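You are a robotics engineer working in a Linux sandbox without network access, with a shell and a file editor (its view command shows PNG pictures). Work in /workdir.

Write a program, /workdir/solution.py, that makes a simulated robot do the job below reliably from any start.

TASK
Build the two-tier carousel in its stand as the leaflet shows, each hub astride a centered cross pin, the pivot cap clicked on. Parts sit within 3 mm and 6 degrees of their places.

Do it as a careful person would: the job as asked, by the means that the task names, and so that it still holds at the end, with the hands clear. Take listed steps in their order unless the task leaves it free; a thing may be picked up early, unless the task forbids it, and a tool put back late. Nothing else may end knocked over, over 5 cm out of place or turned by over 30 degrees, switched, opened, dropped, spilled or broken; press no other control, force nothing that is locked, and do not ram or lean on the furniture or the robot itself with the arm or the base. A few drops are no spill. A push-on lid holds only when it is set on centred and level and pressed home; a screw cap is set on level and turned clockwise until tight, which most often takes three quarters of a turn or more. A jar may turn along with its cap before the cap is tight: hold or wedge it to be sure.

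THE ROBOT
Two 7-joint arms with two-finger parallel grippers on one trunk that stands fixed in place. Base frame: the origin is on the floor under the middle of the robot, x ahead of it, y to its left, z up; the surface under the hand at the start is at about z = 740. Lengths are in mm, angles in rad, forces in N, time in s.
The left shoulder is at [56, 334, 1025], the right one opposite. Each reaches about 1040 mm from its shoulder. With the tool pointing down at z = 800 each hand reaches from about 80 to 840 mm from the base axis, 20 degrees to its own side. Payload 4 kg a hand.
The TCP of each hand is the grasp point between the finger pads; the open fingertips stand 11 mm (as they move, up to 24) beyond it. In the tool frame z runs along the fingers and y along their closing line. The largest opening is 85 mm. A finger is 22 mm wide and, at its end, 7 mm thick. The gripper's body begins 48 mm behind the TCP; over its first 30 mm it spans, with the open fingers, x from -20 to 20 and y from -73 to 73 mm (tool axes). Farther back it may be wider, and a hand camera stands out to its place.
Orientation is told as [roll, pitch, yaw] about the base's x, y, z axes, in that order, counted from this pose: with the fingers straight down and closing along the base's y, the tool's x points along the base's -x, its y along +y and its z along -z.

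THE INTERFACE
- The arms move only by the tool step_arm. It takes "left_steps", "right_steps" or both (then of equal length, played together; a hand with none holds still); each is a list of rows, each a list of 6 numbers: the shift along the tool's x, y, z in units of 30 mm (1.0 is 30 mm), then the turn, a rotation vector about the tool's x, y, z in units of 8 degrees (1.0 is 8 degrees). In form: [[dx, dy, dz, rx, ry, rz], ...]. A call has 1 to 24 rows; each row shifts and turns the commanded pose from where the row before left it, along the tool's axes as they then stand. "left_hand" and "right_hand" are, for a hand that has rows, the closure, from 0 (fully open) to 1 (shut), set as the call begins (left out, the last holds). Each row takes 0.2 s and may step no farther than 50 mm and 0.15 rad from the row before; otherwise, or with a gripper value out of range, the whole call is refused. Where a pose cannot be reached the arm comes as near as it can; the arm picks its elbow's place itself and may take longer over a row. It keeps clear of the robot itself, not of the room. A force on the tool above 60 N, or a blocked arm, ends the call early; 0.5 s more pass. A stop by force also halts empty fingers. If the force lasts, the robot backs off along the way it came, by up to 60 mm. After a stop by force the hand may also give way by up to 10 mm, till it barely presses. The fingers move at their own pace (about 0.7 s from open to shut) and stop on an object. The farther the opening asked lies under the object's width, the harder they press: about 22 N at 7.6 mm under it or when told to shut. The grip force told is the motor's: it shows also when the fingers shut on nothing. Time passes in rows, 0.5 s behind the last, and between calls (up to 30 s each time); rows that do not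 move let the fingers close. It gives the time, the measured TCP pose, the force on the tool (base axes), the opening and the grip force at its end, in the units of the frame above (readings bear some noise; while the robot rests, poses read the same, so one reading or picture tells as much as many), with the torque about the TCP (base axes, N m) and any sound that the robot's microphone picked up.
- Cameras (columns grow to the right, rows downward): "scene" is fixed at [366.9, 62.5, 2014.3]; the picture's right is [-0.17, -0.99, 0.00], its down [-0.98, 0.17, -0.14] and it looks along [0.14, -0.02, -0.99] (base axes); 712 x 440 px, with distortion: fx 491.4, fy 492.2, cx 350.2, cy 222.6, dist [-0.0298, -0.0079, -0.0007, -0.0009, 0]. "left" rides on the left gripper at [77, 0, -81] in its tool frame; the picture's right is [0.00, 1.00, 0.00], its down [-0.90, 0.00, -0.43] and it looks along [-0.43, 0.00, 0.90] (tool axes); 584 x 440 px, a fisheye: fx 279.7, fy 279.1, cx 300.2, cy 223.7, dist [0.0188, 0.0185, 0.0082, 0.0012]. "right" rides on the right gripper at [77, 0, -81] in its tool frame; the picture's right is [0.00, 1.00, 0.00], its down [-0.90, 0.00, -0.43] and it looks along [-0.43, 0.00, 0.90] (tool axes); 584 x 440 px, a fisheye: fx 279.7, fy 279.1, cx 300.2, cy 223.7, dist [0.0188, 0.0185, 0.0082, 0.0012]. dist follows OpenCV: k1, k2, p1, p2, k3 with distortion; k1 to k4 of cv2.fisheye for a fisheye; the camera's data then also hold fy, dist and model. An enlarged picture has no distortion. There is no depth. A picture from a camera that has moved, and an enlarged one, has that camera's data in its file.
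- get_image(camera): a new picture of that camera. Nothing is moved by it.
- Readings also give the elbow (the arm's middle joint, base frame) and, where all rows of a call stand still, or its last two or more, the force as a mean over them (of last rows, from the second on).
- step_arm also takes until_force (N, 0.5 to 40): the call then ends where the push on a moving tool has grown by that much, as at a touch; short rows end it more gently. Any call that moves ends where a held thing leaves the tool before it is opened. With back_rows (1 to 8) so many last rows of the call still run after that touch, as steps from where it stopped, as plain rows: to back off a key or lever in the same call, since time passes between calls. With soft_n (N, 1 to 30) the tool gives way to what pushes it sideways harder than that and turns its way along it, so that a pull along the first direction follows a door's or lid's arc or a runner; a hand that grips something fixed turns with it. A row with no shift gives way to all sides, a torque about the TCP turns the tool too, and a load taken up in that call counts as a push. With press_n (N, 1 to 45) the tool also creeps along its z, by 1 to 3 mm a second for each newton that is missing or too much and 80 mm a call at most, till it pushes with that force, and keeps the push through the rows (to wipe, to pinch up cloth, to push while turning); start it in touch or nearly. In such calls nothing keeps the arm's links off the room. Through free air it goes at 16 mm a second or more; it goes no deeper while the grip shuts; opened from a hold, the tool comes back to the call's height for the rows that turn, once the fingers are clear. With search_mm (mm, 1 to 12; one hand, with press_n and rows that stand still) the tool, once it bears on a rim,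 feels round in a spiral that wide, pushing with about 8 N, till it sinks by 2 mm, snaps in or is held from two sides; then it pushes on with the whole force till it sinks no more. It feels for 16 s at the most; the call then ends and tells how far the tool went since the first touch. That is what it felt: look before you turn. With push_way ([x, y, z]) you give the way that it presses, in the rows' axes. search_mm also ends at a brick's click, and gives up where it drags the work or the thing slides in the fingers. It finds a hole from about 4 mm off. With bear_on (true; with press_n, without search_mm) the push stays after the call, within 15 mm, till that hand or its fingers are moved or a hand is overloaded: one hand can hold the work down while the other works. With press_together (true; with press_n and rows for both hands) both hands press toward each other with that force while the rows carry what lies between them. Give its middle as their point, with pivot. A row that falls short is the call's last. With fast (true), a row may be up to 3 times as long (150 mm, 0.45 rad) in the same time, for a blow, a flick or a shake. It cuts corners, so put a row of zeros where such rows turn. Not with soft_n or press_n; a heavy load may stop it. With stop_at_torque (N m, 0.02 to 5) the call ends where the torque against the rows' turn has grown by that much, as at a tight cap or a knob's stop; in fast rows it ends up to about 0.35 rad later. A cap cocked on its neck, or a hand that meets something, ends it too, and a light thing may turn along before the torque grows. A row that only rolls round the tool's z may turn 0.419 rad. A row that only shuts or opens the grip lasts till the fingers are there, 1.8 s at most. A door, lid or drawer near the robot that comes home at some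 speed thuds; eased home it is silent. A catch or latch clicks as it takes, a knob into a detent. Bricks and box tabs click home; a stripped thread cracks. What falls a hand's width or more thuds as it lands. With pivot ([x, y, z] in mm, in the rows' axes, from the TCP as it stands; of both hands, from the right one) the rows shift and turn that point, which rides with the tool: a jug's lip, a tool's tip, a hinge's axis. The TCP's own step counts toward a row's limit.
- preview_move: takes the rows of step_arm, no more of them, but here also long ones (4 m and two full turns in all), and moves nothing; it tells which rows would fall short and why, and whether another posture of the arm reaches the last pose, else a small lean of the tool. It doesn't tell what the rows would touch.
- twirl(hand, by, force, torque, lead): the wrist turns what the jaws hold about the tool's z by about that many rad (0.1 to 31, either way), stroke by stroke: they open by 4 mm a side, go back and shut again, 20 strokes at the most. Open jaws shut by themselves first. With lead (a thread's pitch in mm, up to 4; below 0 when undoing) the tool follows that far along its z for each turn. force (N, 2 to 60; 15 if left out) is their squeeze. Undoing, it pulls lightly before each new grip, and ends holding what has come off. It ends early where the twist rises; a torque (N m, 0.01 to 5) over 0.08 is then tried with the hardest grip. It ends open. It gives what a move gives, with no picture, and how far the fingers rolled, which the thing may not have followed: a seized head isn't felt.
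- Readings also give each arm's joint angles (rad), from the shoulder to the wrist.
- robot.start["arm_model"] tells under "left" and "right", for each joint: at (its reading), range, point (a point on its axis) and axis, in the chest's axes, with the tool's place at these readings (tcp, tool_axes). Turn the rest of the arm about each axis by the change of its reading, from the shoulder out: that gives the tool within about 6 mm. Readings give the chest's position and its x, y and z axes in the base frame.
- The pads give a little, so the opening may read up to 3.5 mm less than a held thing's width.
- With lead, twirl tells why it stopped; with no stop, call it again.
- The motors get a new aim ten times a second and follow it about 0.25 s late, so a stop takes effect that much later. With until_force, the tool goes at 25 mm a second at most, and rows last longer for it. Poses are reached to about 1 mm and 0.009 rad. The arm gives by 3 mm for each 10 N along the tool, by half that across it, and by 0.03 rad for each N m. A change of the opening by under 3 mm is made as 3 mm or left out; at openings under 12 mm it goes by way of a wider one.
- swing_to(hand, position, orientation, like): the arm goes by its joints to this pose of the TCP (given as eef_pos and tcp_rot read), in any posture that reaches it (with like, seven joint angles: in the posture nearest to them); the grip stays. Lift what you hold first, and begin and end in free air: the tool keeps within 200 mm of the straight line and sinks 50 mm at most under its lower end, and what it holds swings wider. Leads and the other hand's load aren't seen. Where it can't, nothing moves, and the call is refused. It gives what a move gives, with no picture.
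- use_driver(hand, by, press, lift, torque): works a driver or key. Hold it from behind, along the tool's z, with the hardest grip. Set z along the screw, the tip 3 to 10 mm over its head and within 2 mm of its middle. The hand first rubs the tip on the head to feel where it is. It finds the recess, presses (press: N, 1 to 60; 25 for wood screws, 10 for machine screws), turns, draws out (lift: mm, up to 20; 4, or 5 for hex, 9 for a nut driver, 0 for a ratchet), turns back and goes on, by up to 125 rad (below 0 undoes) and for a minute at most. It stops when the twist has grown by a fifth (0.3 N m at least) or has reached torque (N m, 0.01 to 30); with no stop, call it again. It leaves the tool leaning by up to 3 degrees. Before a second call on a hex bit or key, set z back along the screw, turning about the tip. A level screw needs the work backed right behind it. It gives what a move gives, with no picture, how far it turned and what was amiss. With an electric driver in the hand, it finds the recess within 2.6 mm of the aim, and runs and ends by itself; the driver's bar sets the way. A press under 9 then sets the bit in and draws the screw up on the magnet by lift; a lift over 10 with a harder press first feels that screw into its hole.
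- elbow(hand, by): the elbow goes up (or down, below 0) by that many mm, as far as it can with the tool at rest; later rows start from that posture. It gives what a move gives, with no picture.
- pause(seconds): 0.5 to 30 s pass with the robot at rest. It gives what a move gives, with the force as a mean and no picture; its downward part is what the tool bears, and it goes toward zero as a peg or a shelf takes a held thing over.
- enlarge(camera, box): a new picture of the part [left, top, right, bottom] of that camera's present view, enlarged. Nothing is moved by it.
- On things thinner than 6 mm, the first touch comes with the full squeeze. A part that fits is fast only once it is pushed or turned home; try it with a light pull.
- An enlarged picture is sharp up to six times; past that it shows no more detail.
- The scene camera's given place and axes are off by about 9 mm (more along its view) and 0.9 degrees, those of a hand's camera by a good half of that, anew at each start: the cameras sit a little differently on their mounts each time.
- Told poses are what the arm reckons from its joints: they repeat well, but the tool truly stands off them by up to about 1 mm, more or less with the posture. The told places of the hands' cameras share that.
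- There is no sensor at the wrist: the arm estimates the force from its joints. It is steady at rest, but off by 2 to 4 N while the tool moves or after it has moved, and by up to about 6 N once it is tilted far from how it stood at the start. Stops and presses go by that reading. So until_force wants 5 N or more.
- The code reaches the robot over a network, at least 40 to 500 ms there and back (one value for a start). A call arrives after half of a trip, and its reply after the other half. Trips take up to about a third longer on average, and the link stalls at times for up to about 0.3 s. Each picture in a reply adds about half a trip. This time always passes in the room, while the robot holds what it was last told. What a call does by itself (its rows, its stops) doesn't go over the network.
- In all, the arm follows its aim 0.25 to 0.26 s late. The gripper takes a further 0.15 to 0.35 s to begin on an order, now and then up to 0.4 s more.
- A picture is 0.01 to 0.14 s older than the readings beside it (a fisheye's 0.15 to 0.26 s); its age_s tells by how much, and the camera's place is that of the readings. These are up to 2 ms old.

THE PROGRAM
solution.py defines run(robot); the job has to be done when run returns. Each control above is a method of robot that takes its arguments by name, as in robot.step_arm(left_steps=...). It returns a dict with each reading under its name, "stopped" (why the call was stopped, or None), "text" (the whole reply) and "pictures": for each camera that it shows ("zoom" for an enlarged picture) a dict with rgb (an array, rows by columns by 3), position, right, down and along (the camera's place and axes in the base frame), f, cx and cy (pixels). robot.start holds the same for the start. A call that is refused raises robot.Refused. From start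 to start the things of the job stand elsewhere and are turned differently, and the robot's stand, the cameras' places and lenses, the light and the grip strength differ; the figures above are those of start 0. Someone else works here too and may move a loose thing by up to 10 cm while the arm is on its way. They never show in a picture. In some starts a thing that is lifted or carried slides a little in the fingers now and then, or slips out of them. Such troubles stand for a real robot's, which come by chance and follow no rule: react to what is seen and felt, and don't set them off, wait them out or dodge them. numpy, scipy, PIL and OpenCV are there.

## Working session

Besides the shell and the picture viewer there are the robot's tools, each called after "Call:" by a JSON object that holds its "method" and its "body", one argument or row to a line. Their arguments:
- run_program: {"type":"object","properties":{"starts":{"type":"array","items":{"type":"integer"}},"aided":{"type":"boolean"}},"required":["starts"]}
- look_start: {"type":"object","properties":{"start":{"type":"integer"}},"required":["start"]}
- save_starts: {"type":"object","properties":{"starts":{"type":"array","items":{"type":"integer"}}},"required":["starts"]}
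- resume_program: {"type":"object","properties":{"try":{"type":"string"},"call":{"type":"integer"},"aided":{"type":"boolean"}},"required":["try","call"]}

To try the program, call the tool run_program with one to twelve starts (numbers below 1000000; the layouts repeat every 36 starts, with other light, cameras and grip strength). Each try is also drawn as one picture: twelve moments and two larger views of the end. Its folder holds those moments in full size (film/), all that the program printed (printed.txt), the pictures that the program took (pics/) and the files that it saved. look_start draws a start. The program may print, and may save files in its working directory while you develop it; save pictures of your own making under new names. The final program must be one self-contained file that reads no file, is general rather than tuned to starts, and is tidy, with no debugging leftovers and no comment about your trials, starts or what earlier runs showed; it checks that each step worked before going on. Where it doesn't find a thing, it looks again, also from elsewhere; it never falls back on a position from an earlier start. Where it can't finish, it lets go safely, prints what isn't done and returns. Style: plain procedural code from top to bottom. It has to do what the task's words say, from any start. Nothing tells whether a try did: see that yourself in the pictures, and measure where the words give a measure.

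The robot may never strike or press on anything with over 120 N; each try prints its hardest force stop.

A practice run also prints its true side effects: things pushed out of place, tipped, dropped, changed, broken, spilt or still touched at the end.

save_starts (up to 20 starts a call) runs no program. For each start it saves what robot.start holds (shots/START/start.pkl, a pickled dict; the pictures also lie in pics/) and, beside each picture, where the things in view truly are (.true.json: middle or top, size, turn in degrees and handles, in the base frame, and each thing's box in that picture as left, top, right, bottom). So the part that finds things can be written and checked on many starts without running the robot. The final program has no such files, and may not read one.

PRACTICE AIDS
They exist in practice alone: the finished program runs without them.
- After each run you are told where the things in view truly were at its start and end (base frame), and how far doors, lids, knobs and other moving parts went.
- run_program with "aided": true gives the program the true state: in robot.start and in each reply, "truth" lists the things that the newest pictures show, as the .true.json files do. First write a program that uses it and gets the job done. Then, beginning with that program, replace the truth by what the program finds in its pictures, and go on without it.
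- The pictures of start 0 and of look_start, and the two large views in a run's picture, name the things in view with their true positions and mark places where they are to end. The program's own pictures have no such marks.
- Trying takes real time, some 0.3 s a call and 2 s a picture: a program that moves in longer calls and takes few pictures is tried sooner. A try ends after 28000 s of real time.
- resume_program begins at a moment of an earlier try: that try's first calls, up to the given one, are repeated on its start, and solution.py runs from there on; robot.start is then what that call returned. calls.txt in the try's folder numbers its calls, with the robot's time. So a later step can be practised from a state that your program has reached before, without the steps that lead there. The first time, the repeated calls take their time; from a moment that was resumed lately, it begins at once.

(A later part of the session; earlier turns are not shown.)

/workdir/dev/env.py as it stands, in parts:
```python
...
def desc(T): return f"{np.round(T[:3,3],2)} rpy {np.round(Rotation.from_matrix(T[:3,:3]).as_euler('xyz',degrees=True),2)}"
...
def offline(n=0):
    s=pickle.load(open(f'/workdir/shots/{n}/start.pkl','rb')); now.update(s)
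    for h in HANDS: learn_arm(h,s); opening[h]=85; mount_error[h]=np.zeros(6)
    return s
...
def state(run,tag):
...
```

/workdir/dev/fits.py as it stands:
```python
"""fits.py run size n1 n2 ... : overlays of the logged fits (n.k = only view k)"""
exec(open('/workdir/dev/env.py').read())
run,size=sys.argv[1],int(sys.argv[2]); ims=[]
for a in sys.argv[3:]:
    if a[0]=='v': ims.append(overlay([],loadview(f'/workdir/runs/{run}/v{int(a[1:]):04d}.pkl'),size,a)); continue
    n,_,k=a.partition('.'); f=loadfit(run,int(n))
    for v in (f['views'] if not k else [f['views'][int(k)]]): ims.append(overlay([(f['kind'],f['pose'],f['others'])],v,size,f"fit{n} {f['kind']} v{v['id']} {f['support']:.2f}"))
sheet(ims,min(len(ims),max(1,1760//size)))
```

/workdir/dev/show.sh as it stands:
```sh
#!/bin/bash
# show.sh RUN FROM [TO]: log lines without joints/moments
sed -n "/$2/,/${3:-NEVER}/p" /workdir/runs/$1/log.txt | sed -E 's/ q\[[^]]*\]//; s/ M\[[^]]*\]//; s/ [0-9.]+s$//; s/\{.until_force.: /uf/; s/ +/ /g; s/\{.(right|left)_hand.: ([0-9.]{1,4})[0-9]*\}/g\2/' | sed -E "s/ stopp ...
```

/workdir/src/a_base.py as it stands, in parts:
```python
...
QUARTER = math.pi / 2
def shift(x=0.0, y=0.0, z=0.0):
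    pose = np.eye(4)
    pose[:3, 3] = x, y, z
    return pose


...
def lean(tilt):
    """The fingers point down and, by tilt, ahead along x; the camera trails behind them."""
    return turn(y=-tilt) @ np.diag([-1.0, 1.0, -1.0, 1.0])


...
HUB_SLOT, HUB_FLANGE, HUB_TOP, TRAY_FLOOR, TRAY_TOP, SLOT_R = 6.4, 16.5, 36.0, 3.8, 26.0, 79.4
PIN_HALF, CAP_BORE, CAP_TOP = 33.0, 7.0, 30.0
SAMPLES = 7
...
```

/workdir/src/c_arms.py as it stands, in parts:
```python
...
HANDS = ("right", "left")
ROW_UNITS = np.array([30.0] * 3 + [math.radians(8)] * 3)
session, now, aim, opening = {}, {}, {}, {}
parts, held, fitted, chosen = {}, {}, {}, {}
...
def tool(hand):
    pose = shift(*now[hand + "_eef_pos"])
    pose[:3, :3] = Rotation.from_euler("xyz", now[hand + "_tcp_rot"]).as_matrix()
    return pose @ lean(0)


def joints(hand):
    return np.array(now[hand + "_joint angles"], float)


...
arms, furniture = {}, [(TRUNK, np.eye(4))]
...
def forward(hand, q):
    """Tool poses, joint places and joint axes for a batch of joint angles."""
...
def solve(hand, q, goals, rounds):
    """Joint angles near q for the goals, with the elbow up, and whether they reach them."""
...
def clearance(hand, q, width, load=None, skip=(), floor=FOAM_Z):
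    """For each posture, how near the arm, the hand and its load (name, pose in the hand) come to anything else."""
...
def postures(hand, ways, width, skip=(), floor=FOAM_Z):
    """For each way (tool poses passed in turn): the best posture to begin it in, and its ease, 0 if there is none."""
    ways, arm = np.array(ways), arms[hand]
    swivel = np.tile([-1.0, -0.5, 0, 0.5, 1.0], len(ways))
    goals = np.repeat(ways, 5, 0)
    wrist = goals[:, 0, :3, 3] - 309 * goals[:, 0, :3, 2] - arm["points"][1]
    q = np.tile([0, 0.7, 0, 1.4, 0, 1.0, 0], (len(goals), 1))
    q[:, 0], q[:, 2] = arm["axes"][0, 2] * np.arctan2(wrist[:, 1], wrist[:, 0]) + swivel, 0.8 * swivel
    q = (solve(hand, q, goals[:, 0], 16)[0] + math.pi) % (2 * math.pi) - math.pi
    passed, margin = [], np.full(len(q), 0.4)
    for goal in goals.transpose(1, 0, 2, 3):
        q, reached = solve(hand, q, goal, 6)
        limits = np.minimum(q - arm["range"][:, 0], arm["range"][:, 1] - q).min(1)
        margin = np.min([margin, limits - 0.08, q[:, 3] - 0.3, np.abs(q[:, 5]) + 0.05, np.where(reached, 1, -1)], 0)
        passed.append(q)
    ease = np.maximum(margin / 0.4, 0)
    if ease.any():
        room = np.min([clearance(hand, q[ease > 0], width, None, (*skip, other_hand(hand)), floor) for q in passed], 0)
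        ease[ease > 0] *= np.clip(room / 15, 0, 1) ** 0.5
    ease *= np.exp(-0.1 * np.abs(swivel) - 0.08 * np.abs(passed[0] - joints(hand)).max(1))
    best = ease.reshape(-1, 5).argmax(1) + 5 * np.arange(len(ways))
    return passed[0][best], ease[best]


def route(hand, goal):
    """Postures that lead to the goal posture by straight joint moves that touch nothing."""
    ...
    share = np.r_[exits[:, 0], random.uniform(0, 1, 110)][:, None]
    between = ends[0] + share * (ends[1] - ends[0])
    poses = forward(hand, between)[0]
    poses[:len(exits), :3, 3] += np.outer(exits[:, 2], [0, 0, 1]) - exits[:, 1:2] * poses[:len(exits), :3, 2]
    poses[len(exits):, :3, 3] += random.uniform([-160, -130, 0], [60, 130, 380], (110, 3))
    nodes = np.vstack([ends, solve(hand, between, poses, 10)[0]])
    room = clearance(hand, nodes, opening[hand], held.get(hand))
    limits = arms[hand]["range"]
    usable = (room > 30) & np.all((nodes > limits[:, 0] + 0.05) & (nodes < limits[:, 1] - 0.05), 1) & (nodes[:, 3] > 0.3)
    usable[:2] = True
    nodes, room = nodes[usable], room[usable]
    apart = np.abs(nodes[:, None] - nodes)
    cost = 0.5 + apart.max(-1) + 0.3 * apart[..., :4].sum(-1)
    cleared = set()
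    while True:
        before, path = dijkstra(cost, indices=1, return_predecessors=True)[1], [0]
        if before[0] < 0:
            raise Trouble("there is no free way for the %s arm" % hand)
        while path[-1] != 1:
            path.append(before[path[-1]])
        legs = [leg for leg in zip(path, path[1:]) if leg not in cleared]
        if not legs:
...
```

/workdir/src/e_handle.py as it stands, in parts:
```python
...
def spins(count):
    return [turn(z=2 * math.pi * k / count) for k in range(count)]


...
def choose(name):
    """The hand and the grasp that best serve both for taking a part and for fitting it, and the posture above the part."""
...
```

Call:
{"method": "resume_program", "body": {
  "try": "015_start2",
  "call": 556
}}

```text
start 2: the program ran to its end; ended at 1485 s after 512 calls; force stops 0; side effects: none; picture: runs/016_start2/film.png
truly, at the start (base frame, mm): carousel stand middle [364.0, -95.0, 768.0], turned -41.0 degrees; carousel pole middle [671.0, -375.0, 781.0], turned -5.0 degrees; cross pin middle [545.0, -542.0, 775.0], turned -95.0 degrees; tray hub middle [597.0, -250.0, 778.0], turned -95.0 degrees; carousel tray middle [335.0, 274.0, 753.0], turned 125.0 degrees; tray partition middle [615.0, 336.0, 771.0], turned 0.0 degrees; tray partition middle [615.0, 300.0, 771.0], turned 0.0 degrees; tray partition middle [615.0, 264.0, 771.0], turned 0.0 degrees; tray partition middle [615.0, 228.0, 771.0], turned 0.0 degrees; retaining collar middle [584.0, -397.0, 769.0], turned -95.0 degrees; cross pin middle [585.0, -546.0, 775.0], turned -95.0 degrees; tray hub middle [590.0, -323.0, 778.0], turned -95.0 degrees; carousel tray middle [340.0, -408.0, 753.0], turned -91.0 degrees; tray partition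 middle [615.0, 192.0, 771.0], turned 0.0 degrees; tray partition middle [615.0, 156.0, 771.0], turned 0.0 degrees; tray partition middle [615.0, 120.0, 771.0], turned 0.0 degrees
truly, at the end (base frame, mm): carousel stand middle [364.0, -95.0, 768.0], turned -41.0 degrees; carousel pole middle [365.0, -95.0, 913.0], turned 49.0 degrees; cross pin middle [365.0, -95.0, 835.0], turned -131.0 degrees; tray hub middle [365.0, -95.0, 849.0], turned -41.0 degrees; carousel tray middle [366.0, -95.0, 860.0], turned 139.0 degrees; tray partition middle [315.0, -156.0, 876.0], turned -131.0 degrees; tray partition middle [417.0, -36.0, 876.0], turned 49.0 degrees; tray partition middle [427.0, -148.0, 875.0], turned -41.0 degrees; tray partition middle [305.0, -43.0, 878.0], turned 139.0 degrees; retaining collar middle [365.0, -95.0, 910.0], turned -48.0 degrees; cross pin middle [366.0, -95.0, 975.0], turned -131.0 degrees; tray hub middle [365.0, -95.0, 989.0], turned 139.0 degrees; carousel tray middle [365.0, -96.0, 1000.0], turned 139.0 degrees; tray partition middle [425.0, -147.0, 1016.0], turned -41.0 degrees; tray partition middle [305.0, -44.0, 1017.0], turned -41.0 degrees; tray partition middle [417.0, -36.0, 1016.0], turned 49.0 degrees
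tray 2 there is no free way for the right arm
```

```bash
cd /workdir; grep -e RESULT -e TROUBLE -e REFOUND -e TOUCH -e "stopped in" -e "=====" -e REFUSED -e DIFFERS runs/016_start2/log.txt | cut -c1-140 | sed -E 's/.*(#[0-9]+).*stopped in.*/\1 touch/'; dev/show.sh 016_start2 "SNAPSHOT cap_held"
```

```text
===== pin 2
RESULT pin 2 [-0.35  0.05  0.77 -0.28  0.03  0.31]
===== hub 2
RESULT hub 2 [-0.27 -0.19 -0.34  0.01 -0.24 -0.1 ]
===== tray 2
TROUBLE there is no free way for the right arm
REFOUND [ 339.65 -407.29  738.61] rpy [-0.03  0.04 88.97]
  #727 t1046 step_ r n7 {'until_force': 7} p[360.9, -91.3, 1035.5] F[-2.2, -0.1, -3.8] M[0.16, -0.16, 0.28] w62.1 q[ 1.23  0.36 -0.04  1.8  
     text: right joints allow a turn about the tool's z of: [4.363, -2.269] | stopped in row 7 (right hand): the force on the tool changed b
  #735 t1054 step_ r n7 {'until_force': 7} p[361.2, -91.8, 1035.4] F[-3.0, 3.7, -4.0] M[-0.1, -0.3, 0.03] w62.1 q[ 1.22  0.35 -0.04  1.82  0
     text: right joints allow a turn about the tool's z of: [4.363, -2.269] | stopped in row 6 (right hand): the force on the tool changed b
  #743 t1063 step_ r n7 {'until_force': 7} p[361.4, -91.8, 1035.5] F[-2.6, 1.5, -5.2] M[-0.07, -0.31, 0.06] w62.1 q[ 1.22  0.37 -0.04  1.79 
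     text: right joints allow a turn about the tool's z of: [4.363, -2.269] | stopped in row 7 (right hand): the force on the tool changed b
  #751 t1071 step_ r n7 {'until_force': 7} p[361.7, -92.9, 1035.5] F[-2.1, 1.1, -4.3] M[-0.03, -0.17, 0.03] w62.1 q[ 1.22  0.36 -0.04  1.8  
     text: right joints allow a turn about the tool's z of: [4.363, -2.269] | stopped in row 6 (right hand): the force on the tool changed b
RESULT tray 2 [ 0.56 -0.18 -0.04  0.01 -0.61 -0.25]
===== partition 5
  POSTURE DIFFERS [-0.64 -0.01  0.03  1.76  0.    1.39 -0.9 ]
RESULT partition 5 [-0.71 -0.18  0.58  0.12  0.28  0.26]
===== partition 6
RESULT partition 6 [-0.2   0.24 -0.33 -0.18 -0.23  0.06]
===== partition 7
RESULT partition 7 [-0.44 -0.2   0.36  0.25 -0.21  0.11]
===== partition 8
RESULT partition 8 [-0.04  0.05  1.65 -0.3   0.15  0.11]
===== collar 2
RESULT collar 2 [-0.83  0.22 -1.53  0.3  -0.6  -0.07]
===== cap
RESULT cap [-0.55 -0.03 -4.85 -0.02 -0.1   0.18]
SNAPSHOT cap_held call 1042
 #1043 t1459 swing r n0 p[669.2, -384.7, 1060.8] F[-3.8, -2.0, -1.1] w26.9 
 #1044 t1462 swing r n0 p[364.7, -101.0, 1125.5] F[-4.5, -4.6, -0.4] w26.9 
 #1045 t1463 step_ r n2 p[335.0, -103.4, 1125.7] F[-2.2, -2.5, 0.3] w26.9 
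 #1048 t1465 step_ r n3 p[395.5, -98.0, 1125.5] F[-3.1, -2.1, 0.1] w26.9 
 fit120 cap INHAND v[1050] s=0.52 d=[-0.01 -0.12 -0.04 -0.01 -0.07 0. ] [13.09 -0.12 25.58] rpy [180. -41.93 180. ]
 fit121 pole v[1047, 1050] s=0.42 d=[ 0.5 0.77 -1.62 0.29 -0.24 0. ] [365.23 -93.77 795.35] rpy [ 0.08 -0.18 49.57]
 #1051 t1468 step_ r n2 p[365.8, -102.6, 1114.4] F[-1.2, -1.8, -0.4] w26.9 
 #1052 t1469 step_ r n1 p[365.7, -102.3, 1105.4] F[-3.1, -1.8, 0.5] w26.9 
 #1054 t1472 step_ r n7 uf7} p[365.8, -101.9, 1096.1] F[-3.1, -2.4, -0.5] w26.9 
 fit122 cap INHAND v[1056] s=0.48 d=[-0.01 -0.06 -0. -0.01 -0.01 0. ] [13.1 -0.19 25.58] rpy [179.99 -41.92 180. ]
 fit123 pole v[1056] s=0.00 d=[-0. 0. -0. -0. 0. 0.] [365.23 -93.77 795.35] rpy [ 0.08 -0.18 49.57]
 #1057 t1475 step_ r n2 uf7} p[366.0, -101.9, 1094.4] F[-3.0, -3.8, 1.5] w26.9 
 fit124 cap INHAND v[1059] s=0.44 d=[-0.02 -0.04 0.03 -0.01 -0.04 0. ] [13.08 -0.23 25.55] rpy [179.99 -41.88 180. ]
 fit125 pole v[1059] s=0.00 d=[-0. 0. -0. -0. 0. 0.] [365.23 -93.77 795.35] rpy [ 0.08 -0.18 49.57]
 #1060 t1478 step_ r n1 g0.44 p[365.9, -101.8, 1094.4] F[-2.8, -3.6, 1.5] w47.4 
 #1061 t1479 step_ r n2 p[367.8, -135.9, 1132.1] F[-3.3, -1.7, 0.3] w47.4 
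 #1062 t1480 step_ r n2 p[338.2, -138.6, 1131.7] F[-2.6, -2.6, 0.3] w47.4 
 #1065 t1483 step_ r n3 p[398.4, -132.6, 1132.0] F[-3.7, -2.6, 0.3] w47.4 
 #1068 t1485 step_ r n2 p[368.3, -135.5, 1131.7] F[-3.2, -2.5, 1.5] w47.4 
 fit126 pole v[1064, 1067] s=0.00 d=[-0. 0. -0. -0. 0. 0.] [365.23 -93.77 795.35] rpy [ 0.08 -0.18 49.57]
 fit127 cap v[1064, 1067] s=0.59 d=[-0.57 0.58 -4.14 0.01 -0.28 0. ] [ 365.05 -95.2 1062.5 ] rpy [-0.09 -0.28 94.75]
RESULT cap [-0.55 -0.03 -4.85 -0.02 -0.1 0.18]
SNAPSHOT cap call 1068
```

View /workdir/runs/016_start2/film.png

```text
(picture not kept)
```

```bash
cd /workdir; python3 dev/fits.py 016_start2 580 121 127 v1059 v1056; dev/show.sh 016_start2 "SNAPSHOT tray2_held" "RESULT tray 2" | head -64
```

```text
SNAPSHOT tray2_held call 705
 #706 t1016 swing r n0 p[338.8, -450.3, 887.6] F[-0.8, -2.2, -2.3] w62.1 
 #707 t1020 swing r n0 p[353.2, -286.1, 1142.2] F[-1.0, 0.9, -3.8] w62.1 
 #708 t1023 swing r n0 p[360.6, -92.3, 1124.5] F[-2.1, 2.8, -4.5] w62.1 
 fit36 tray INHAND v[710] s=0.57 d=[ 2.65 -0.24 -3.44 0.04 6.13 0.17] [16.87 -0.23 25.89] rpy [-179.78 -48.13 179.74]
 #711 t1026 step_ r n2 p[358.3, -89.5, 1116.4] F[-2.6, 1.6, -5.8] w62.1 
 #712 t1027 step_ r n1 p[358.6, -89.8, 1107.0] F[-2.9, 2.6, -4.8] w62.1 
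 #714 t1030 step_ r n7 uf7} p[358.4, -89.2, 1098.5] F[-2.7, 3.8, -4.7] w62.1 
 fit37 tray INHAND v[716] s=0.59 d=[-2.91 -0.03 0.19 0.24 -0.12 0.11] [18.63 -0.16 23.63] rpy [-179.42 -48. 179.59]
 #717 t1035 step_ r n11 uf10} p[360.8, -91.9, 1045.5] F[-2.2, 1.6, -4.7] w62.1 
 #718 t1036 step_ r n2 p[359.9, -92.3, 1046.1] F[-2.2, 2.7, -5.2] w62.1 
 #721 t1038 step_ r n4 p[361.5, -90.8, 1045.0] F[-1.8, 2.1, -5.0] w62.1 
 fit38 tray INHAND v[723] s=0.54 d=[-0.09 -0.02 0.2 0.06 0.07 0. ] [18.56 -0.15 23.41] rpy [-179.36 -48.07 179.58]
 fit39 pole v[720, 723] s=0.56 d=[ 0.01 -0.15 -0.19 0.02 0.01 0. ] [365.27 -95.34 795.57] rpy [-0.06 -0.11 49.57]
 #724 t1042 step_ r n2 p[360.5, -91.5, 1044.5] F[-2.2, 2.7, -4.9] w62.1 
 #725 t1042 step_ r n1 p[361.0, -91.7, 1039.1] F[-2.3, 3.0, -4.3] w62.1 
 #727 t1046 step_ r n7 uf7} p[360.9, -91.3, 1035.5] F[-2.2, -0.1, -3.8] w62.1 TOUCH7
 fit40 tray INHAND v[729] s=0.56 d=[-0.07 0.01 -0.04 -0.09 0.07 -0.01] [18.66 -0.18 23.36] rpy [-179.45 -48.15 179.59]
 fit41 pole v[729] s=0.61 d=[ 0.07 0.09 0.03 -0.02 0.02 0. ] [365.24 -95.23 795.6 ] rpy [-0.08 -0.09 49.57]
 #730 t1048 step_ r n2 p[361.4, -92.0, 1041.7] F[-3.3, 2.1, -5.2] w62.1 
 fit42 tray INHAND v[732] s=0.52 d=[-0.08 0.01 0.11 -0.07 -0.14 -0.01] [18.59 -0.19 23.27] rpy [-179.53 -48. 179.6 ]
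 fit43 pole v[732] s=0.63 d=[ 0.01 -0.07 -0.01 0.02 0. 0. ] [365.3 -95.26 795.58] rpy [-0.06 -0.09 49.57]
 #733 t1051 step_ r n1 p[361.4, -92.1, 1038.6] F[-3.1, 1.9, -4.6] w62.1 
 #735 t1054 step_ r n7 uf7} p[361.2, -91.8, 1035.4] F[-3.0, 3.7, -4.0] w62.1 TOUCH6
 fit44 tray INHAND v[737] s=0.60 d=[ 0.13 0.01 -0.28 -0.02 0.07 -0.01] [18.73 -0.19 23.53] rpy [-179.55 -48.07 179.61]
 fit45 pole v[737] s=0.62 d=[-0.13 0.06 0.02 -0.02 -0.03 0. ] [365.18 -95.32 795.6 ] rpy [-0.08 -0.12 49.57]
 #738 t1057 step_ r n2 p[361.6, -92.2, 1042.2] F[-2.0, 3.3, -5.0] w62.1 
 fit46 tray INHAND v[740] s=0.54 d=[-0.09 0. 0.27 -0.03 -0.07 -0. ] [18.57 -0.2 23.31] rpy [-179.59 -48. 179.62]
 fit47 pole v[740] s=0.59 d=[-0.01 0.1 0.04 -0.03 -0. -0. ] [365.09 -95.25 795.63] rpy [-0.11 -0.12 49.57]
 #741 t1060 step_ r n1 p[360.8, -92.0, 1038.8] F[-0.9, 1.0, -4.3] w62.1 
 #743 t1063 step_ r n7 uf7} p[361.4, -91.8, 1035.5] F[-2.6, 1.5, -5.2] w62.1 TOUCH7
 fit48 tray INHAND v[745] s=0.60 d=[ 0.12 -0.01 -0.26 -0.01 0.07 -0. ] [18.71 -0.21 23.55] rpy [-179.6 -48.07 179.62]
 fit49 pole v[745] s=0.62 d=[ 0.06 0.02 0.01 -0.01 0.02 0. ] [365.12 -95.19 795.65] rpy [-0.11 -0.1 49.57]
 #746 t1065 step_ r n2 p[361.7, -92.4, 1042.5] F[-3.1, 1.7, -6.7] w62.1 
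 fit50 tray INHAND v[748] s=0.55 d=[-0.11 0. 0.25 -0.03 -0.05 -0. ] [18.57 -0.22 23.32] rpy [-179.64 -48.03 179.63]
 fit51 pole v[748] s=0.60 d=[-0.1 0.01 0.01 -0. -0.03 0. ] [365.05 -95.26 795.66] rpy [-0.12 -0.13 49.57]
 #749 t1068 step_ r n1 p[361.8, -92.4, 1038.4] F[-2.3, 2.0, -5.0] w62.1 
 #751 t1071 step_ r n7 uf7} p[361.7, -92.9, 1035.5] F[-2.1, 1.1, -4.3] w62.1 TOUCH6
 fit52 tray INHAND v[753] s=0.61 d=[ 0.14 0. -0.26 0.02 0.06 -0. ] [18.69 -0.21 23.58] rpy [-179.62 -48.08 179.63]
 fit53 pole v[753] s=0.60 d=[ 0.04 -0.09 -0.02 0.02 0.01 0. ] [365.14 -95.29 795.64] rpy [-0.09 -0.12 49.57]
 #754 t1074 step_ r n2 p[361.6, -92.5, 1041.8] F[-2.4, 2.9, -6.8] w62.1 
 fit54 tray INHAND v[756] s=0.59 d=[-0.04 -0.01 0.13 0.01 0.04 -0. ] [18.63 -0.21 23.45] rpy [-179.62 -48.13 179.64]
 fit55 pole v[756] s=0.62 d=[-0.04 -0.11 -0.03 0.03 -0.01 0. ] [365.2 -95.38 795.61] rpy [-0.07 -0.13 49.57]
 #757 t1076 step_ r n1 p[360.5, -92.2, 1038.7] F[-3.3, 2.2, -5.8] w62.1 
 #759 t1078 step_ r n1 p[361.0, -90.8, 1038.0] F[-3.0, 2.7, -5.8] w62.1 
 #761 t1082 step_ r n7 uf7} p[360.7, -91.3, 1030.4] F[-2.5, 0.6, -6.7] w62.1 
 fit56 tray INHAND v[763] s=0.54 d=[-0.11 0. 0.14 -0.04 -0.1 -0.01] [18.57 -0.23 23.31] rpy [-179.66 -48.03 179.65]
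 fit57 pole v[763] s=0.61 d=[-0.01 -0.3 -0.06 0.08 -0. 0. ] [365.42 -95.59 795.56] rpy [ 0.01 -0.13 49.57]
 #764 t1084 step_ r n2 uf10} p[360.6, -91.2, 1024.1] F[-3.4, 0.7, 0.5] w62.1 
 #765 t1086 step_ r n5 uf7} p[360.9, -91.0, 1016.5] F[-3.9, 1.2, 0.5] w62.1 
 fit58 tray INHAND v[767] s=0.58 d=[-0.24 -0. 0.82 0.05 -0.36 -0. ] [17.48 -0.21 23.29] rpy [-179.62 -47.67 179.65]
 fit59 pole v[767] s=0.73 d=[ 0.2 -0.05 -0. 0.01 0.05 -0. ] [365.59 -95.47 795.56] rpy [ 0.02 -0.08 49.57]
 #768 t1089 step_ r n1 g0.03 p[361.1, -91.5, 1016.1] F[-3.2, 2.4, -3.8] w82.9 
 #769 t1090 step_ r n2 p[332.8, -67.1, 1049.2] F[-3.4, 2.4, -2.4] w82.9 
 #770 t1091 step_ r n2 p[352.6, -45.3, 1048.9] F[-2.6, 2.5, -1.6] w82.9 
 #773 t1094 step_ r n3 p[312.5, -90.1, 1049.4] F[-3.9, 3.3, -3.7] w82.9 
 #776 t1096 step_ r n2 p[333.3, -67.4, 1049.1] F[-3.3, 1.3, -2.8] w82.9 
 fit60 pole v[772, 775] s=0.62 d=[-0.08 0.37 -0. -0.09 -0.02 0. ] [365.25 -95.29 795.56] rpy [-0.07 -0.1 49.57]
 fit61 tray v[772, 775] s=0.51 d=[ 1.33 -0.13 -0.62 0.11 -0.58 -0.17] [365.24 -95.52 987.27] rpy [ 0.11 -0.67 -40.79]
RESULT tray 2 [ 0.56 -0.18 -0.04 0.01 -0.61 -0.25]
```

View /workdir/dev/m.png

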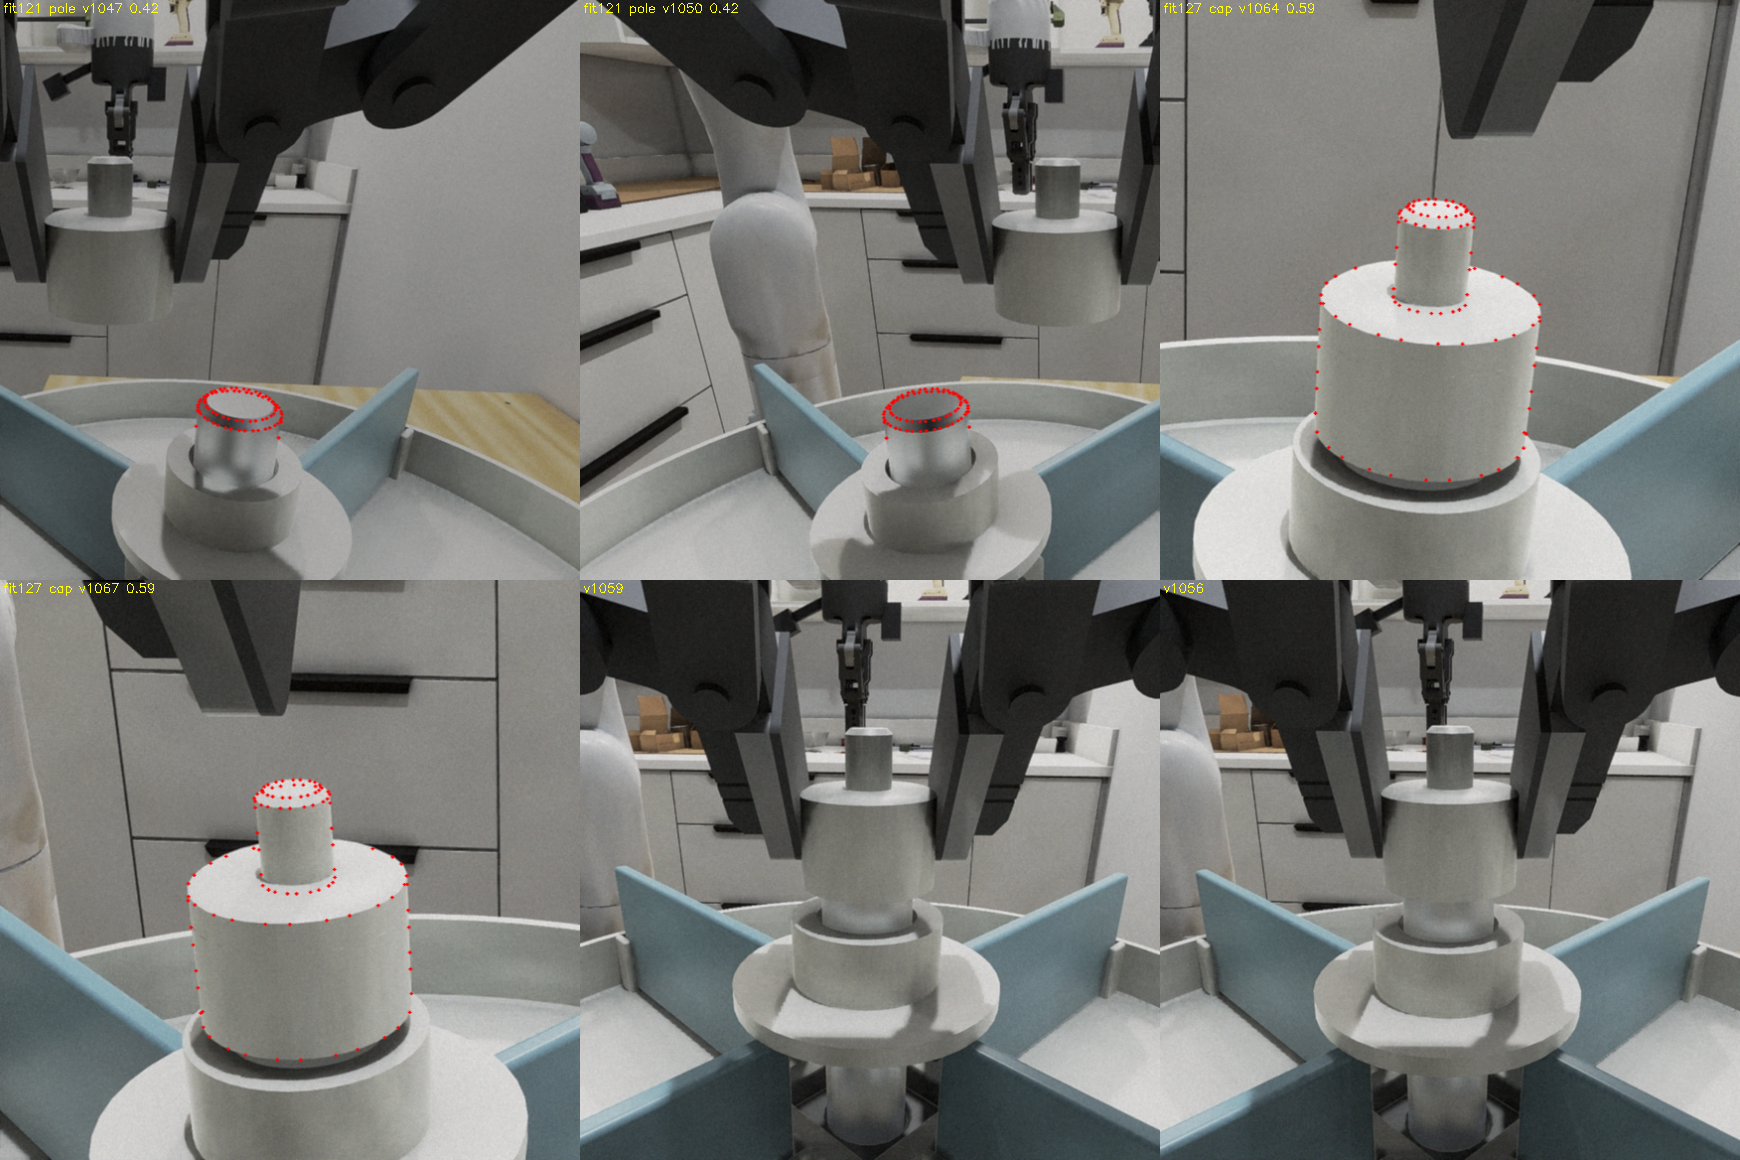

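```bash
cd /workdir; dev/show.sh 016_start2 "===== tray 2" "SNAPSHOT tray2_held" | tail -14; grep -h "tray INHAND" runs/015_start*/log.txt | cut -c1-140; cat > dev/t1.py <<'EOF'
exec(open('/workdir/dev/env.py').read())
offline(2); state('016_start2','hub2')
now['left_joint angles']=[float(x) for x in re.findall(r' l n.*q\[([^\]]*)\]',open('/workdir/runs/015_start2/log.txt').read())[-1].split()]
hand,grasp,q=choose('tray 2')
print(hand,q,joints(hand),opening)
ends=np.array([joints(hand),q])
print(clearance(hand,ends,opening[hand]), desc(tool(hand)), desc(forward(hand,q)[0][0]))
t=time.time()
try: print(route(hand,q))
except Trouble as e: print(e)
print(time.time()-t)
EOF
python3 dev/t1.py
```

```text
 #688 t969 step_ r n1 g0.03 p[339.9, -412.0, 820.5] F[-4.0, -2.9, 1.4] w82.6 
 #689 t970 step_ r n2 p[309.5, -411.8, 820.8] F[-3.3, -3.3, -0.5] w82.6 
 #692 t973 step_ r n3 p[369.6, -412.6, 821.1] F[-3.3, -1.7, -0.2] w82.6 
 #695 t975 step_ r n2 p[339.2, -412.0, 821.0] F[-1.5, -3.4, -0.6] w82.6 
 fit33 tray v[691, 694] s=0.51 d=[-0.1 -0.26 1.2 0.25 -0.02 0.04] [ 339.56 -407.49 739.81] rpy [-0.05 -0.2 89.01]
 #696 t977 step_ r n5 uf7} p[339.0, -412.5, 796.5] F[-2.0, -3.1, 1.2] w82.6 
 fit34 tray v[698] s=0.54 d=[-0.02 -0.28 -0.17 0.08 0. 0.05] [ 339.54 -407.76 739.65] rpy [-0.05 -0.28 89.06]
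 #699 t981 step_ r n6 uf7} p[339.7, -412.3, 770.2] F[-3.1, -4.4, -0.6] w82.6 
 #700 t982 step_ r n1 p[339.9, -412.5, 767.3] F[-3.7, -1.7, 0.9] w82.6 
 fit35 tray v[702] s=0.63 d=[ 0.25 -0.06 0.4 0.01 -0. 0.01] [ 339.79 -407.82 740.04] rpy [-0.05 -0.29 89.07]
 #703 t985 step_ r n1 g0.38 p[339.7, -412.4, 767.3] F[-4.1, -1.1, 1.5] w62.1 
 #704 t987 step_ r n7 uf15} p[339.8, -412.6, 791.5] F[-4.2, -2.6, -2.9] w62.1 
 #705 t988 step_ r n4 p[339.2, -412.6, 846.8] F[-2.6, -4.1, -4.1] w62.1 
SNAPSHOT tray2_held call 705
   fit51 tray INHAND v[304] s=0.61 d=[-0.09 -0.06  0.1  -0.   -0.29  0.09] [14.7  -0.06 22.85] rpy [-179.92  -41.71  179.88] 0.2s
   fit52 tray INHAND v[310] s=0.61 d=[-0.07  0.    0.01  0.    0.    0.05] [14.74 -0.05 22.8 ] rpy [-179.88  -41.71  179.81] 0.1s
   fit53 tray INHAND v[318] s=0.61 d=[-0.1  -0.02 -0.    0.    0.02 -0.02] [14.82 -0.07 22.73] rpy [-179.89  -41.74  179.84] 0.2s
   fit55 tray INHAND v[324] s=0.60 d=[-0.07 -0.01  0.04 -0.03 -0.03 -0.01] [14.84 -0.09 22.67] rpy [-179.93  -41.7   179.85] 0.2s
   fit57 tray INHAND v[328] s=0.59 d=[ 0.    0.02 -0.01  0.02  0.01 -0.01] [14.86 -0.07 22.67] rpy [-179.92  -41.71  179.86] 0.2s
   fit43 tray INHAND v[288] s=0.48 d=[-0.05  0.02  0.12 -0.01 -0.29 -0.  ] [14.51  0.02 22.84] rpy [ 179.99  -41.71 -180.  ] 0.2s
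   fit44 tray INHAND v[294] s=0.50 d=[-0.01 -0.01 -0.03 -0.04 -0.04  0.  ] [14.52 -0.   22.86] rpy [179.96 -41.67 180.  ] 0.2s
   fit45 tray INHAND v[302] s=0.50 d=[-0.26 -0.01 -0.22 -0.01  0.27 -0.  ] [14.94 -0.02 22.79] rpy [ 179.94  -41.94 -180.  ] 0.1s
   fit47 tray INHAND v[308] s=0.50 d=[-0.19  0.01  0.03 -0.02  0.03 -0.  ] [15.07 -0.01 22.64] rpy [ 179.92  -41.97 -180.  ] 0.1s
   fit49 tray INHAND v[312] s=0.52 d=[0.07 0.02 0.21 0.03 0.07 0.  ] [14.89  0.01 22.51] rpy [ 179.95  -42.04 -180.  ] 0.1s
right [-0.16  0.84  0.01  1.68  0.09  1.35  0.1 ] [1.58 0.33 0.4  1.73 0.57 1.4  1.06] {'right': 50.0, 'left': 21.0}
[19.22 33.6 ] [ 333.51  -68.53 1050.62] rpy [179.93  42.04 139.51] [ 344.33 -407.54  820.89] rpy [179.95  41.87  -1.11]
there is no free way for the right arm
8.250586032867432
```

```bash
cd /workdir; cat >> dev/t1.py <<'EOF'
random = np.random.default_rng(0)
exits = np.array(list(product((0, 1), (0, 55, 120), (0, 60, 130, 220, 330))))
share = np.r_[exits[:, 0], random.uniform(0, 1, 110)][:, None]
between = ends[0] + share * (ends[1] - ends[0])
poses = forward(hand, between)[0]
poses[:len(exits), :3, 3] += np.outer(exits[:, 2], [0, 0, 1]) - exits[:, 1:2] * poses[:len(exits), :3, 2]
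poses[len(exits):, :3, 3] += random.uniform([-160, -130, 0], [60, 130, 380], (110, 3))
nodes,ok=solve(hand, between, poses, 10)
room = clearance(hand, nodes, opening[hand], held.get(hand))
for e,r,o,n in zip(exits,room,ok,nodes):
    qq=np.linspace(ends[e[0]],n,12)
    print(e,round(r),o,n,clearance(hand,qq,opening[hand]).round())
print((room>30).sum(), arms[hand]['range'].T)
EOF
sed -i 's/^try: print(route.*/try: pass/' dev/t1.py; python3 dev/t1.py | tail -34
```

```text
[19.22 33.6 ] [ 333.51  -68.53 1050.62] rpy [179.93  42.04 139.51] [ 344.33 -407.54  820.89] rpy [179.95  41.87  -1.11]
1.6689300537109375e-06
[0 0 0] 19 True [1.58 0.33 0.4  1.73 0.57 1.4  1.06] [19. 19. 19. 19. 19. 19. 19. 19. 19. 19. 19. 19.]
[ 0  0 60] 27 True [1.59 0.27 0.41 1.6  0.58 1.55 1.16] [19. 21. 21. 20. 20. 20. 20. 20. 20. 20. 25. 27.]
[  0   0 130] 27 True [1.6  0.24 0.43 1.41 0.6  1.73 1.28] [19. 19. 18. 17. 18. 23. 28. 28. 28. 28. 27. 27.]
[  0   0 220] 28 True [1.59 0.26 0.46 1.1  0.63 1.95 1.49] [19. 16. 13. 24. 29. 29. 29. 29. 29. 28. 28. 28.]
[  0   0 330] 32 True [1.46 0.43 0.55 0.46 0.68 2.25 1.94] [19.  8. 16. 17. 19. 21. 23. 25. 27. 28. 30. 32.]
[ 0 55  0] 18 True [1.63 0.33 0.38 1.59 0.55 1.57 1.08] [19. 19. 20. 20. 20. 20. 20. 20. 21. 20. 19. 18.]
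[ 0 55 60] 18 True [1.64 0.29 0.39 1.44 0.57 1.72 1.18] [19. 21. 22. 23. 25. 24. 23. 22. 21. 20. 19. 18.]
[  0  55 130] 19 True [1.64 0.28 0.41 1.23 0.6  1.89 1.32] [19. 20. 21. 22. 25. 24. 23. 22. 22. 21. 20. 19.]
[  0  55 220] 13 True [1.61 0.34 0.46 0.85 0.65 2.11 1.58] [19. 16. 18. 18. 17. 17. 16. 16. 15. 14. 14. 13.]
[  0  55 330] 87 False [0.86 0.59 1.45 0.05 1.74 3.33 4.47] [19. 22. 32. 41. 49. 55. 60. 68. 73. 77. 85. 87.]
[  0 120   0] 7 True [1.69 0.35 0.36 1.4  0.53 1.76 1.11] [19. 19. 18. 17. 17. 16. 15. 15. 13. 11.  9.  7.]
[  0 120  60] 7 True [1.69 0.34 0.37 1.22 0.56 1.91 1.22] [19. 19. 19. 18. 18. 18. 17. 15. 13. 11.  9.  7.]
[  0 120 130] 5 True [1.67 0.37 0.41 0.96 0.61 2.08 1.4 ] [19. 18. 17. 15. 14. 13. 11. 10.  9.  8.  7.  5.]
[  0 120 220] 16 True [1.56 0.52 0.48 0.36 0.71 2.37 1.82] [19. 13. 13. 13. 14. 14. 14. 15. 15. 15. 16. 16.]
[  0 120 330] 84 False [0.53 0.62 2.08 0.05 3.13 2.72 6.75] [19. 27. 40. 51. 60. 67. 78. 83. 91. 90. 87. 84.]
[1 0 0] 34 True [-0.16  0.84  0.01  1.68  0.09  1.35  0.1 ] [34. 34. 34. 34. 34. 34. 34. 34. 34. 34. 34. 34.]
[ 1  0 60] 70 True [-0.16  0.73  0.01  1.65  0.09  1.49  0.11] [34. 39. 44. 50. 55. 61. 63. 64. 65. 67. 68. 70.]
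[  1   0 130] 84 True [-0.16  0.62  0.01  1.59  0.09  1.66  0.13] [34. 45. 57. 63. 65. 68. 71. 74. 77. 79. 82. 84.]
[  1   0 220] 96 True [-0.16  0.51  0.02  1.45  0.1   1.9   0.15] [34. 52. 62. 67. 71. 75. 79. 83. 86. 90. 93. 96.]
[  1   0 330] 102 True [-0.15  0.45  0.02  1.19  0.12  2.22  0.2 ] [ 34.  59.  64.  69.  74.  79.  83.  87.  91.  95.  99. 102.]
[ 1 55  0] 56 True [-0.15  0.82  0.01  1.52  0.09  1.53  0.11] [34. 37. 40. 44. 48. 51. 55. 55. 55. 56. 56. 56.]
[ 1 55 60] 70 True [-0.15  0.73  0.01  1.47  0.09  1.66  0.12] [34. 42. 51. 58. 60. 61. 63. 64. 65. 67. 68. 70.]
[  1  55 130] 81 True [-0.15  0.64  0.02  1.39  0.09  1.84  0.14] [34. 48. 59. 62. 64. 67. 69. 72. 74. 77. 79. 81.]
[  1  55 220] 90 True [-0.15  0.57  0.02  1.22  0.1   2.08  0.16] [34. 54. 61. 65. 68. 72. 75. 78. 81. 84. 87. 90.]
[  1  55 330] 92 True [-0.14  0.56  0.03  0.89  0.13  2.42  0.22] [34. 57. 61. 65. 69. 72. 76. 79. 82. 86. 89. 92.]
[  1 120   0] 55 True [-0.14  0.83  0.01  1.3   0.08  1.73  0.12] [34. 40. 47. 54. 54. 54. 54. 54. 54. 54. 55. 55.]
[  1 120  60] 65 True [-0.14  0.76  0.02  1.23  0.08  1.87  0.13] [34. 45. 56. 57. 58. 59. 60. 61. 62. 63. 64. 65.]
[  1 120 130] 74 True [-0.14  0.7   0.02  1.11  0.09  2.05  0.15] [34. 50. 57. 59. 61. 63. 65. 67. 68. 70. 72. 74.]
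[  1 120 220] 77 True [-0.13  0.67  0.03  0.87  0.11  2.32  0.19] [34. 55. 58. 60. 63. 65. 67. 69. 71. 73. 75. 77.]
[  1 120 330] 59 True [-0.14  0.8   0.06  0.26  0.22  2.8   0.36] [34. 54. 55. 55. 56. 56. 57. 57. 58. 58. 59. 59.]
106 [[-3.05 -2.2  -3.05  0.03 -3.05 -2.04 -3.05]
 [ 3.05  2.2   3.05  2.53  3.05  2.04  3.05]]
```

```bash
cd /workdir; python3 - <<'EOF'
p='src/c_arms.py'; s=open(p).read()
s=s.replace('''    random = np.random.default_rng(0)
    ends = np.array([joints(hand), goal])''','''    random = session["random"]
    ends = np.array([joints(hand), goal])''')
s=s.replace('''    usable = (room > 30) & np.all(''','''    usable = (room > np.clip(room[:2].min() - 2, 10, 30)) & np.all(''')
s=s.replace('''    cost = 0.5 + apart.max(-1) + 0.3 * apart[..., :4].sum(-1)
''','''    tight = np.maximum(0, 30 - room) / 15
    cost = 0.5 + apart.max(-1) + 0.3 * apart[..., :4].sum(-1) + tight + tight[:, None]
''')
s=s.replace("np.clip(room / 15, 0, 1) ** 0.5","np.clip(room / 25, 0, 1) ** 0.5")
s=s.replace("session, now, aim, opening = {}, {}, {}, {}",'session = {"random": np.random.default_rng(0)}\nnow, aim, opening = {}, {}, {}')
open(p,'w').write(s)
p='src/a_base.py'; s=open(p).read()
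s=s.replace("PIN_HALF, CAP_BORE, CAP_TOP = 33.0, 7.0, 30.0","PIN_HALF, CAP_BORE, CAP_TOP = 33.0, 15.0, 30.0")
open(p,'w').write(s)
EOF
cat > dev/t1.py <<'EOF'
exec(open('/workdir/dev/env.py').read())
offline(2); state('016_start2','hub2')
now['left_joint angles']=[float(x) for x in re.findall(r' l n.*q\[([^\]]*)\]',open('/workdir/runs/015_start2/log.txt').read())[-1].split()]
hand,grasp,q=choose('tray 2'); t=time.time(); print(route(hand,q),time.time()-t)
state('016_start2','cap'); base=dict(parts); s0=parts['socket'][:3,3].copy()
for x,y in [(330,-160),(330,80),(430,-40),(530,-160),(530,80),(540,-30),(320,0)]:
    d=shift(x-s0[0],y-s0[1],0)
    for n in base: parts[n]=d@base[n]
    out=[]
    for hand in HANDS:
        for tilt in (0,0.73,QUARTER,-QUARTER):
            top=parts['cap']@shift(z=30)
            contact=shift(0,0,-24.3) if tilt==0 else shift(-11*np.sign(tilt),0,-24.3 if abs(tilt)<1 else -8)
            ways=[[shift(z=dz)@top@sp@lean(tilt)@contact for dz in (25,-12)] for sp in spins(24)]
            q,e=postures(hand,ways,0,('cap','pole'))
            out.append(f"{hand[0]}{tilt:5.2f}:{e.max():.2f}({(e>0).sum():2d})")
    print(x,y,' '.join(out))
EOF
python3 dev/t1.py
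```

```text
[[ 1.47  0.37  0.19  1.33  0.37  1.99  0.69]
 [ 0.46  0.42  0.06  1.4   0.16  1.96  0.29]
 [-0.16  0.84  0.01  1.68  0.09  1.35  0.1 ]] 12.674524784088135
330 -160 r 0.00:0.85(23) r 0.73:0.95(17) r 1.57:0.33( 4) r-1.57:0.53( 3) l 0.00:0.15(24) l 0.73:0.88(12) l 1.57:0.23( 3) l-1.57:0.34( 4)
330 80 r 0.00:0.55(24) r 0.73:0.91(14) r 1.57:0.37( 2) r-1.57:0.53( 2) l 0.00:0.78(24) l 0.73:0.89(17) l 1.57:0.15( 2) l-1.57:0.29( 3)
430 -40 r 0.00:0.63(24) r 0.73:0.94(15) r 1.57:0.38( 6) r-1.57:0.54( 6) l 0.00:0.38(24) l 0.73:0.90(14) l 1.57:0.27( 6) l-1.57:0.50( 6)
530 -160 r 0.00:0.52(24) r 0.73:0.93(15) r 1.57:0.38( 6) r-1.57:0.59( 6) l 0.00:0.00( 0) l 0.73:0.88(10) l 1.57:0.27( 6) l-1.57:0.63( 6)
530 80 r 0.00:0.00( 0) r 0.73:0.90(12) r 1.57:0.38( 6) r-1.57:0.61( 6) l 0.00:0.34(24) l 0.73:0.91(13) l 1.57:0.28( 5) l-1.57:0.52( 5)
540 -30 r 0.00:0.14(24) r 0.73:0.92(13) r 1.57:0.38( 6) r-1.57:0.56( 6) l 0.00:0.00( 0) l 0.73:0.90(12) l 1.57:0.27( 6) l-1.57:0.63( 6)
320 0 r 0.00:0.74(24) r 0.73:0.93(15) r 1.57:0.32( 2) r-1.57:0.48( 2) l 0.00:0.69(24) l 0.73:0.90(15) l 1.57:0.12( 2) l-1.57:0.24( 2)
```

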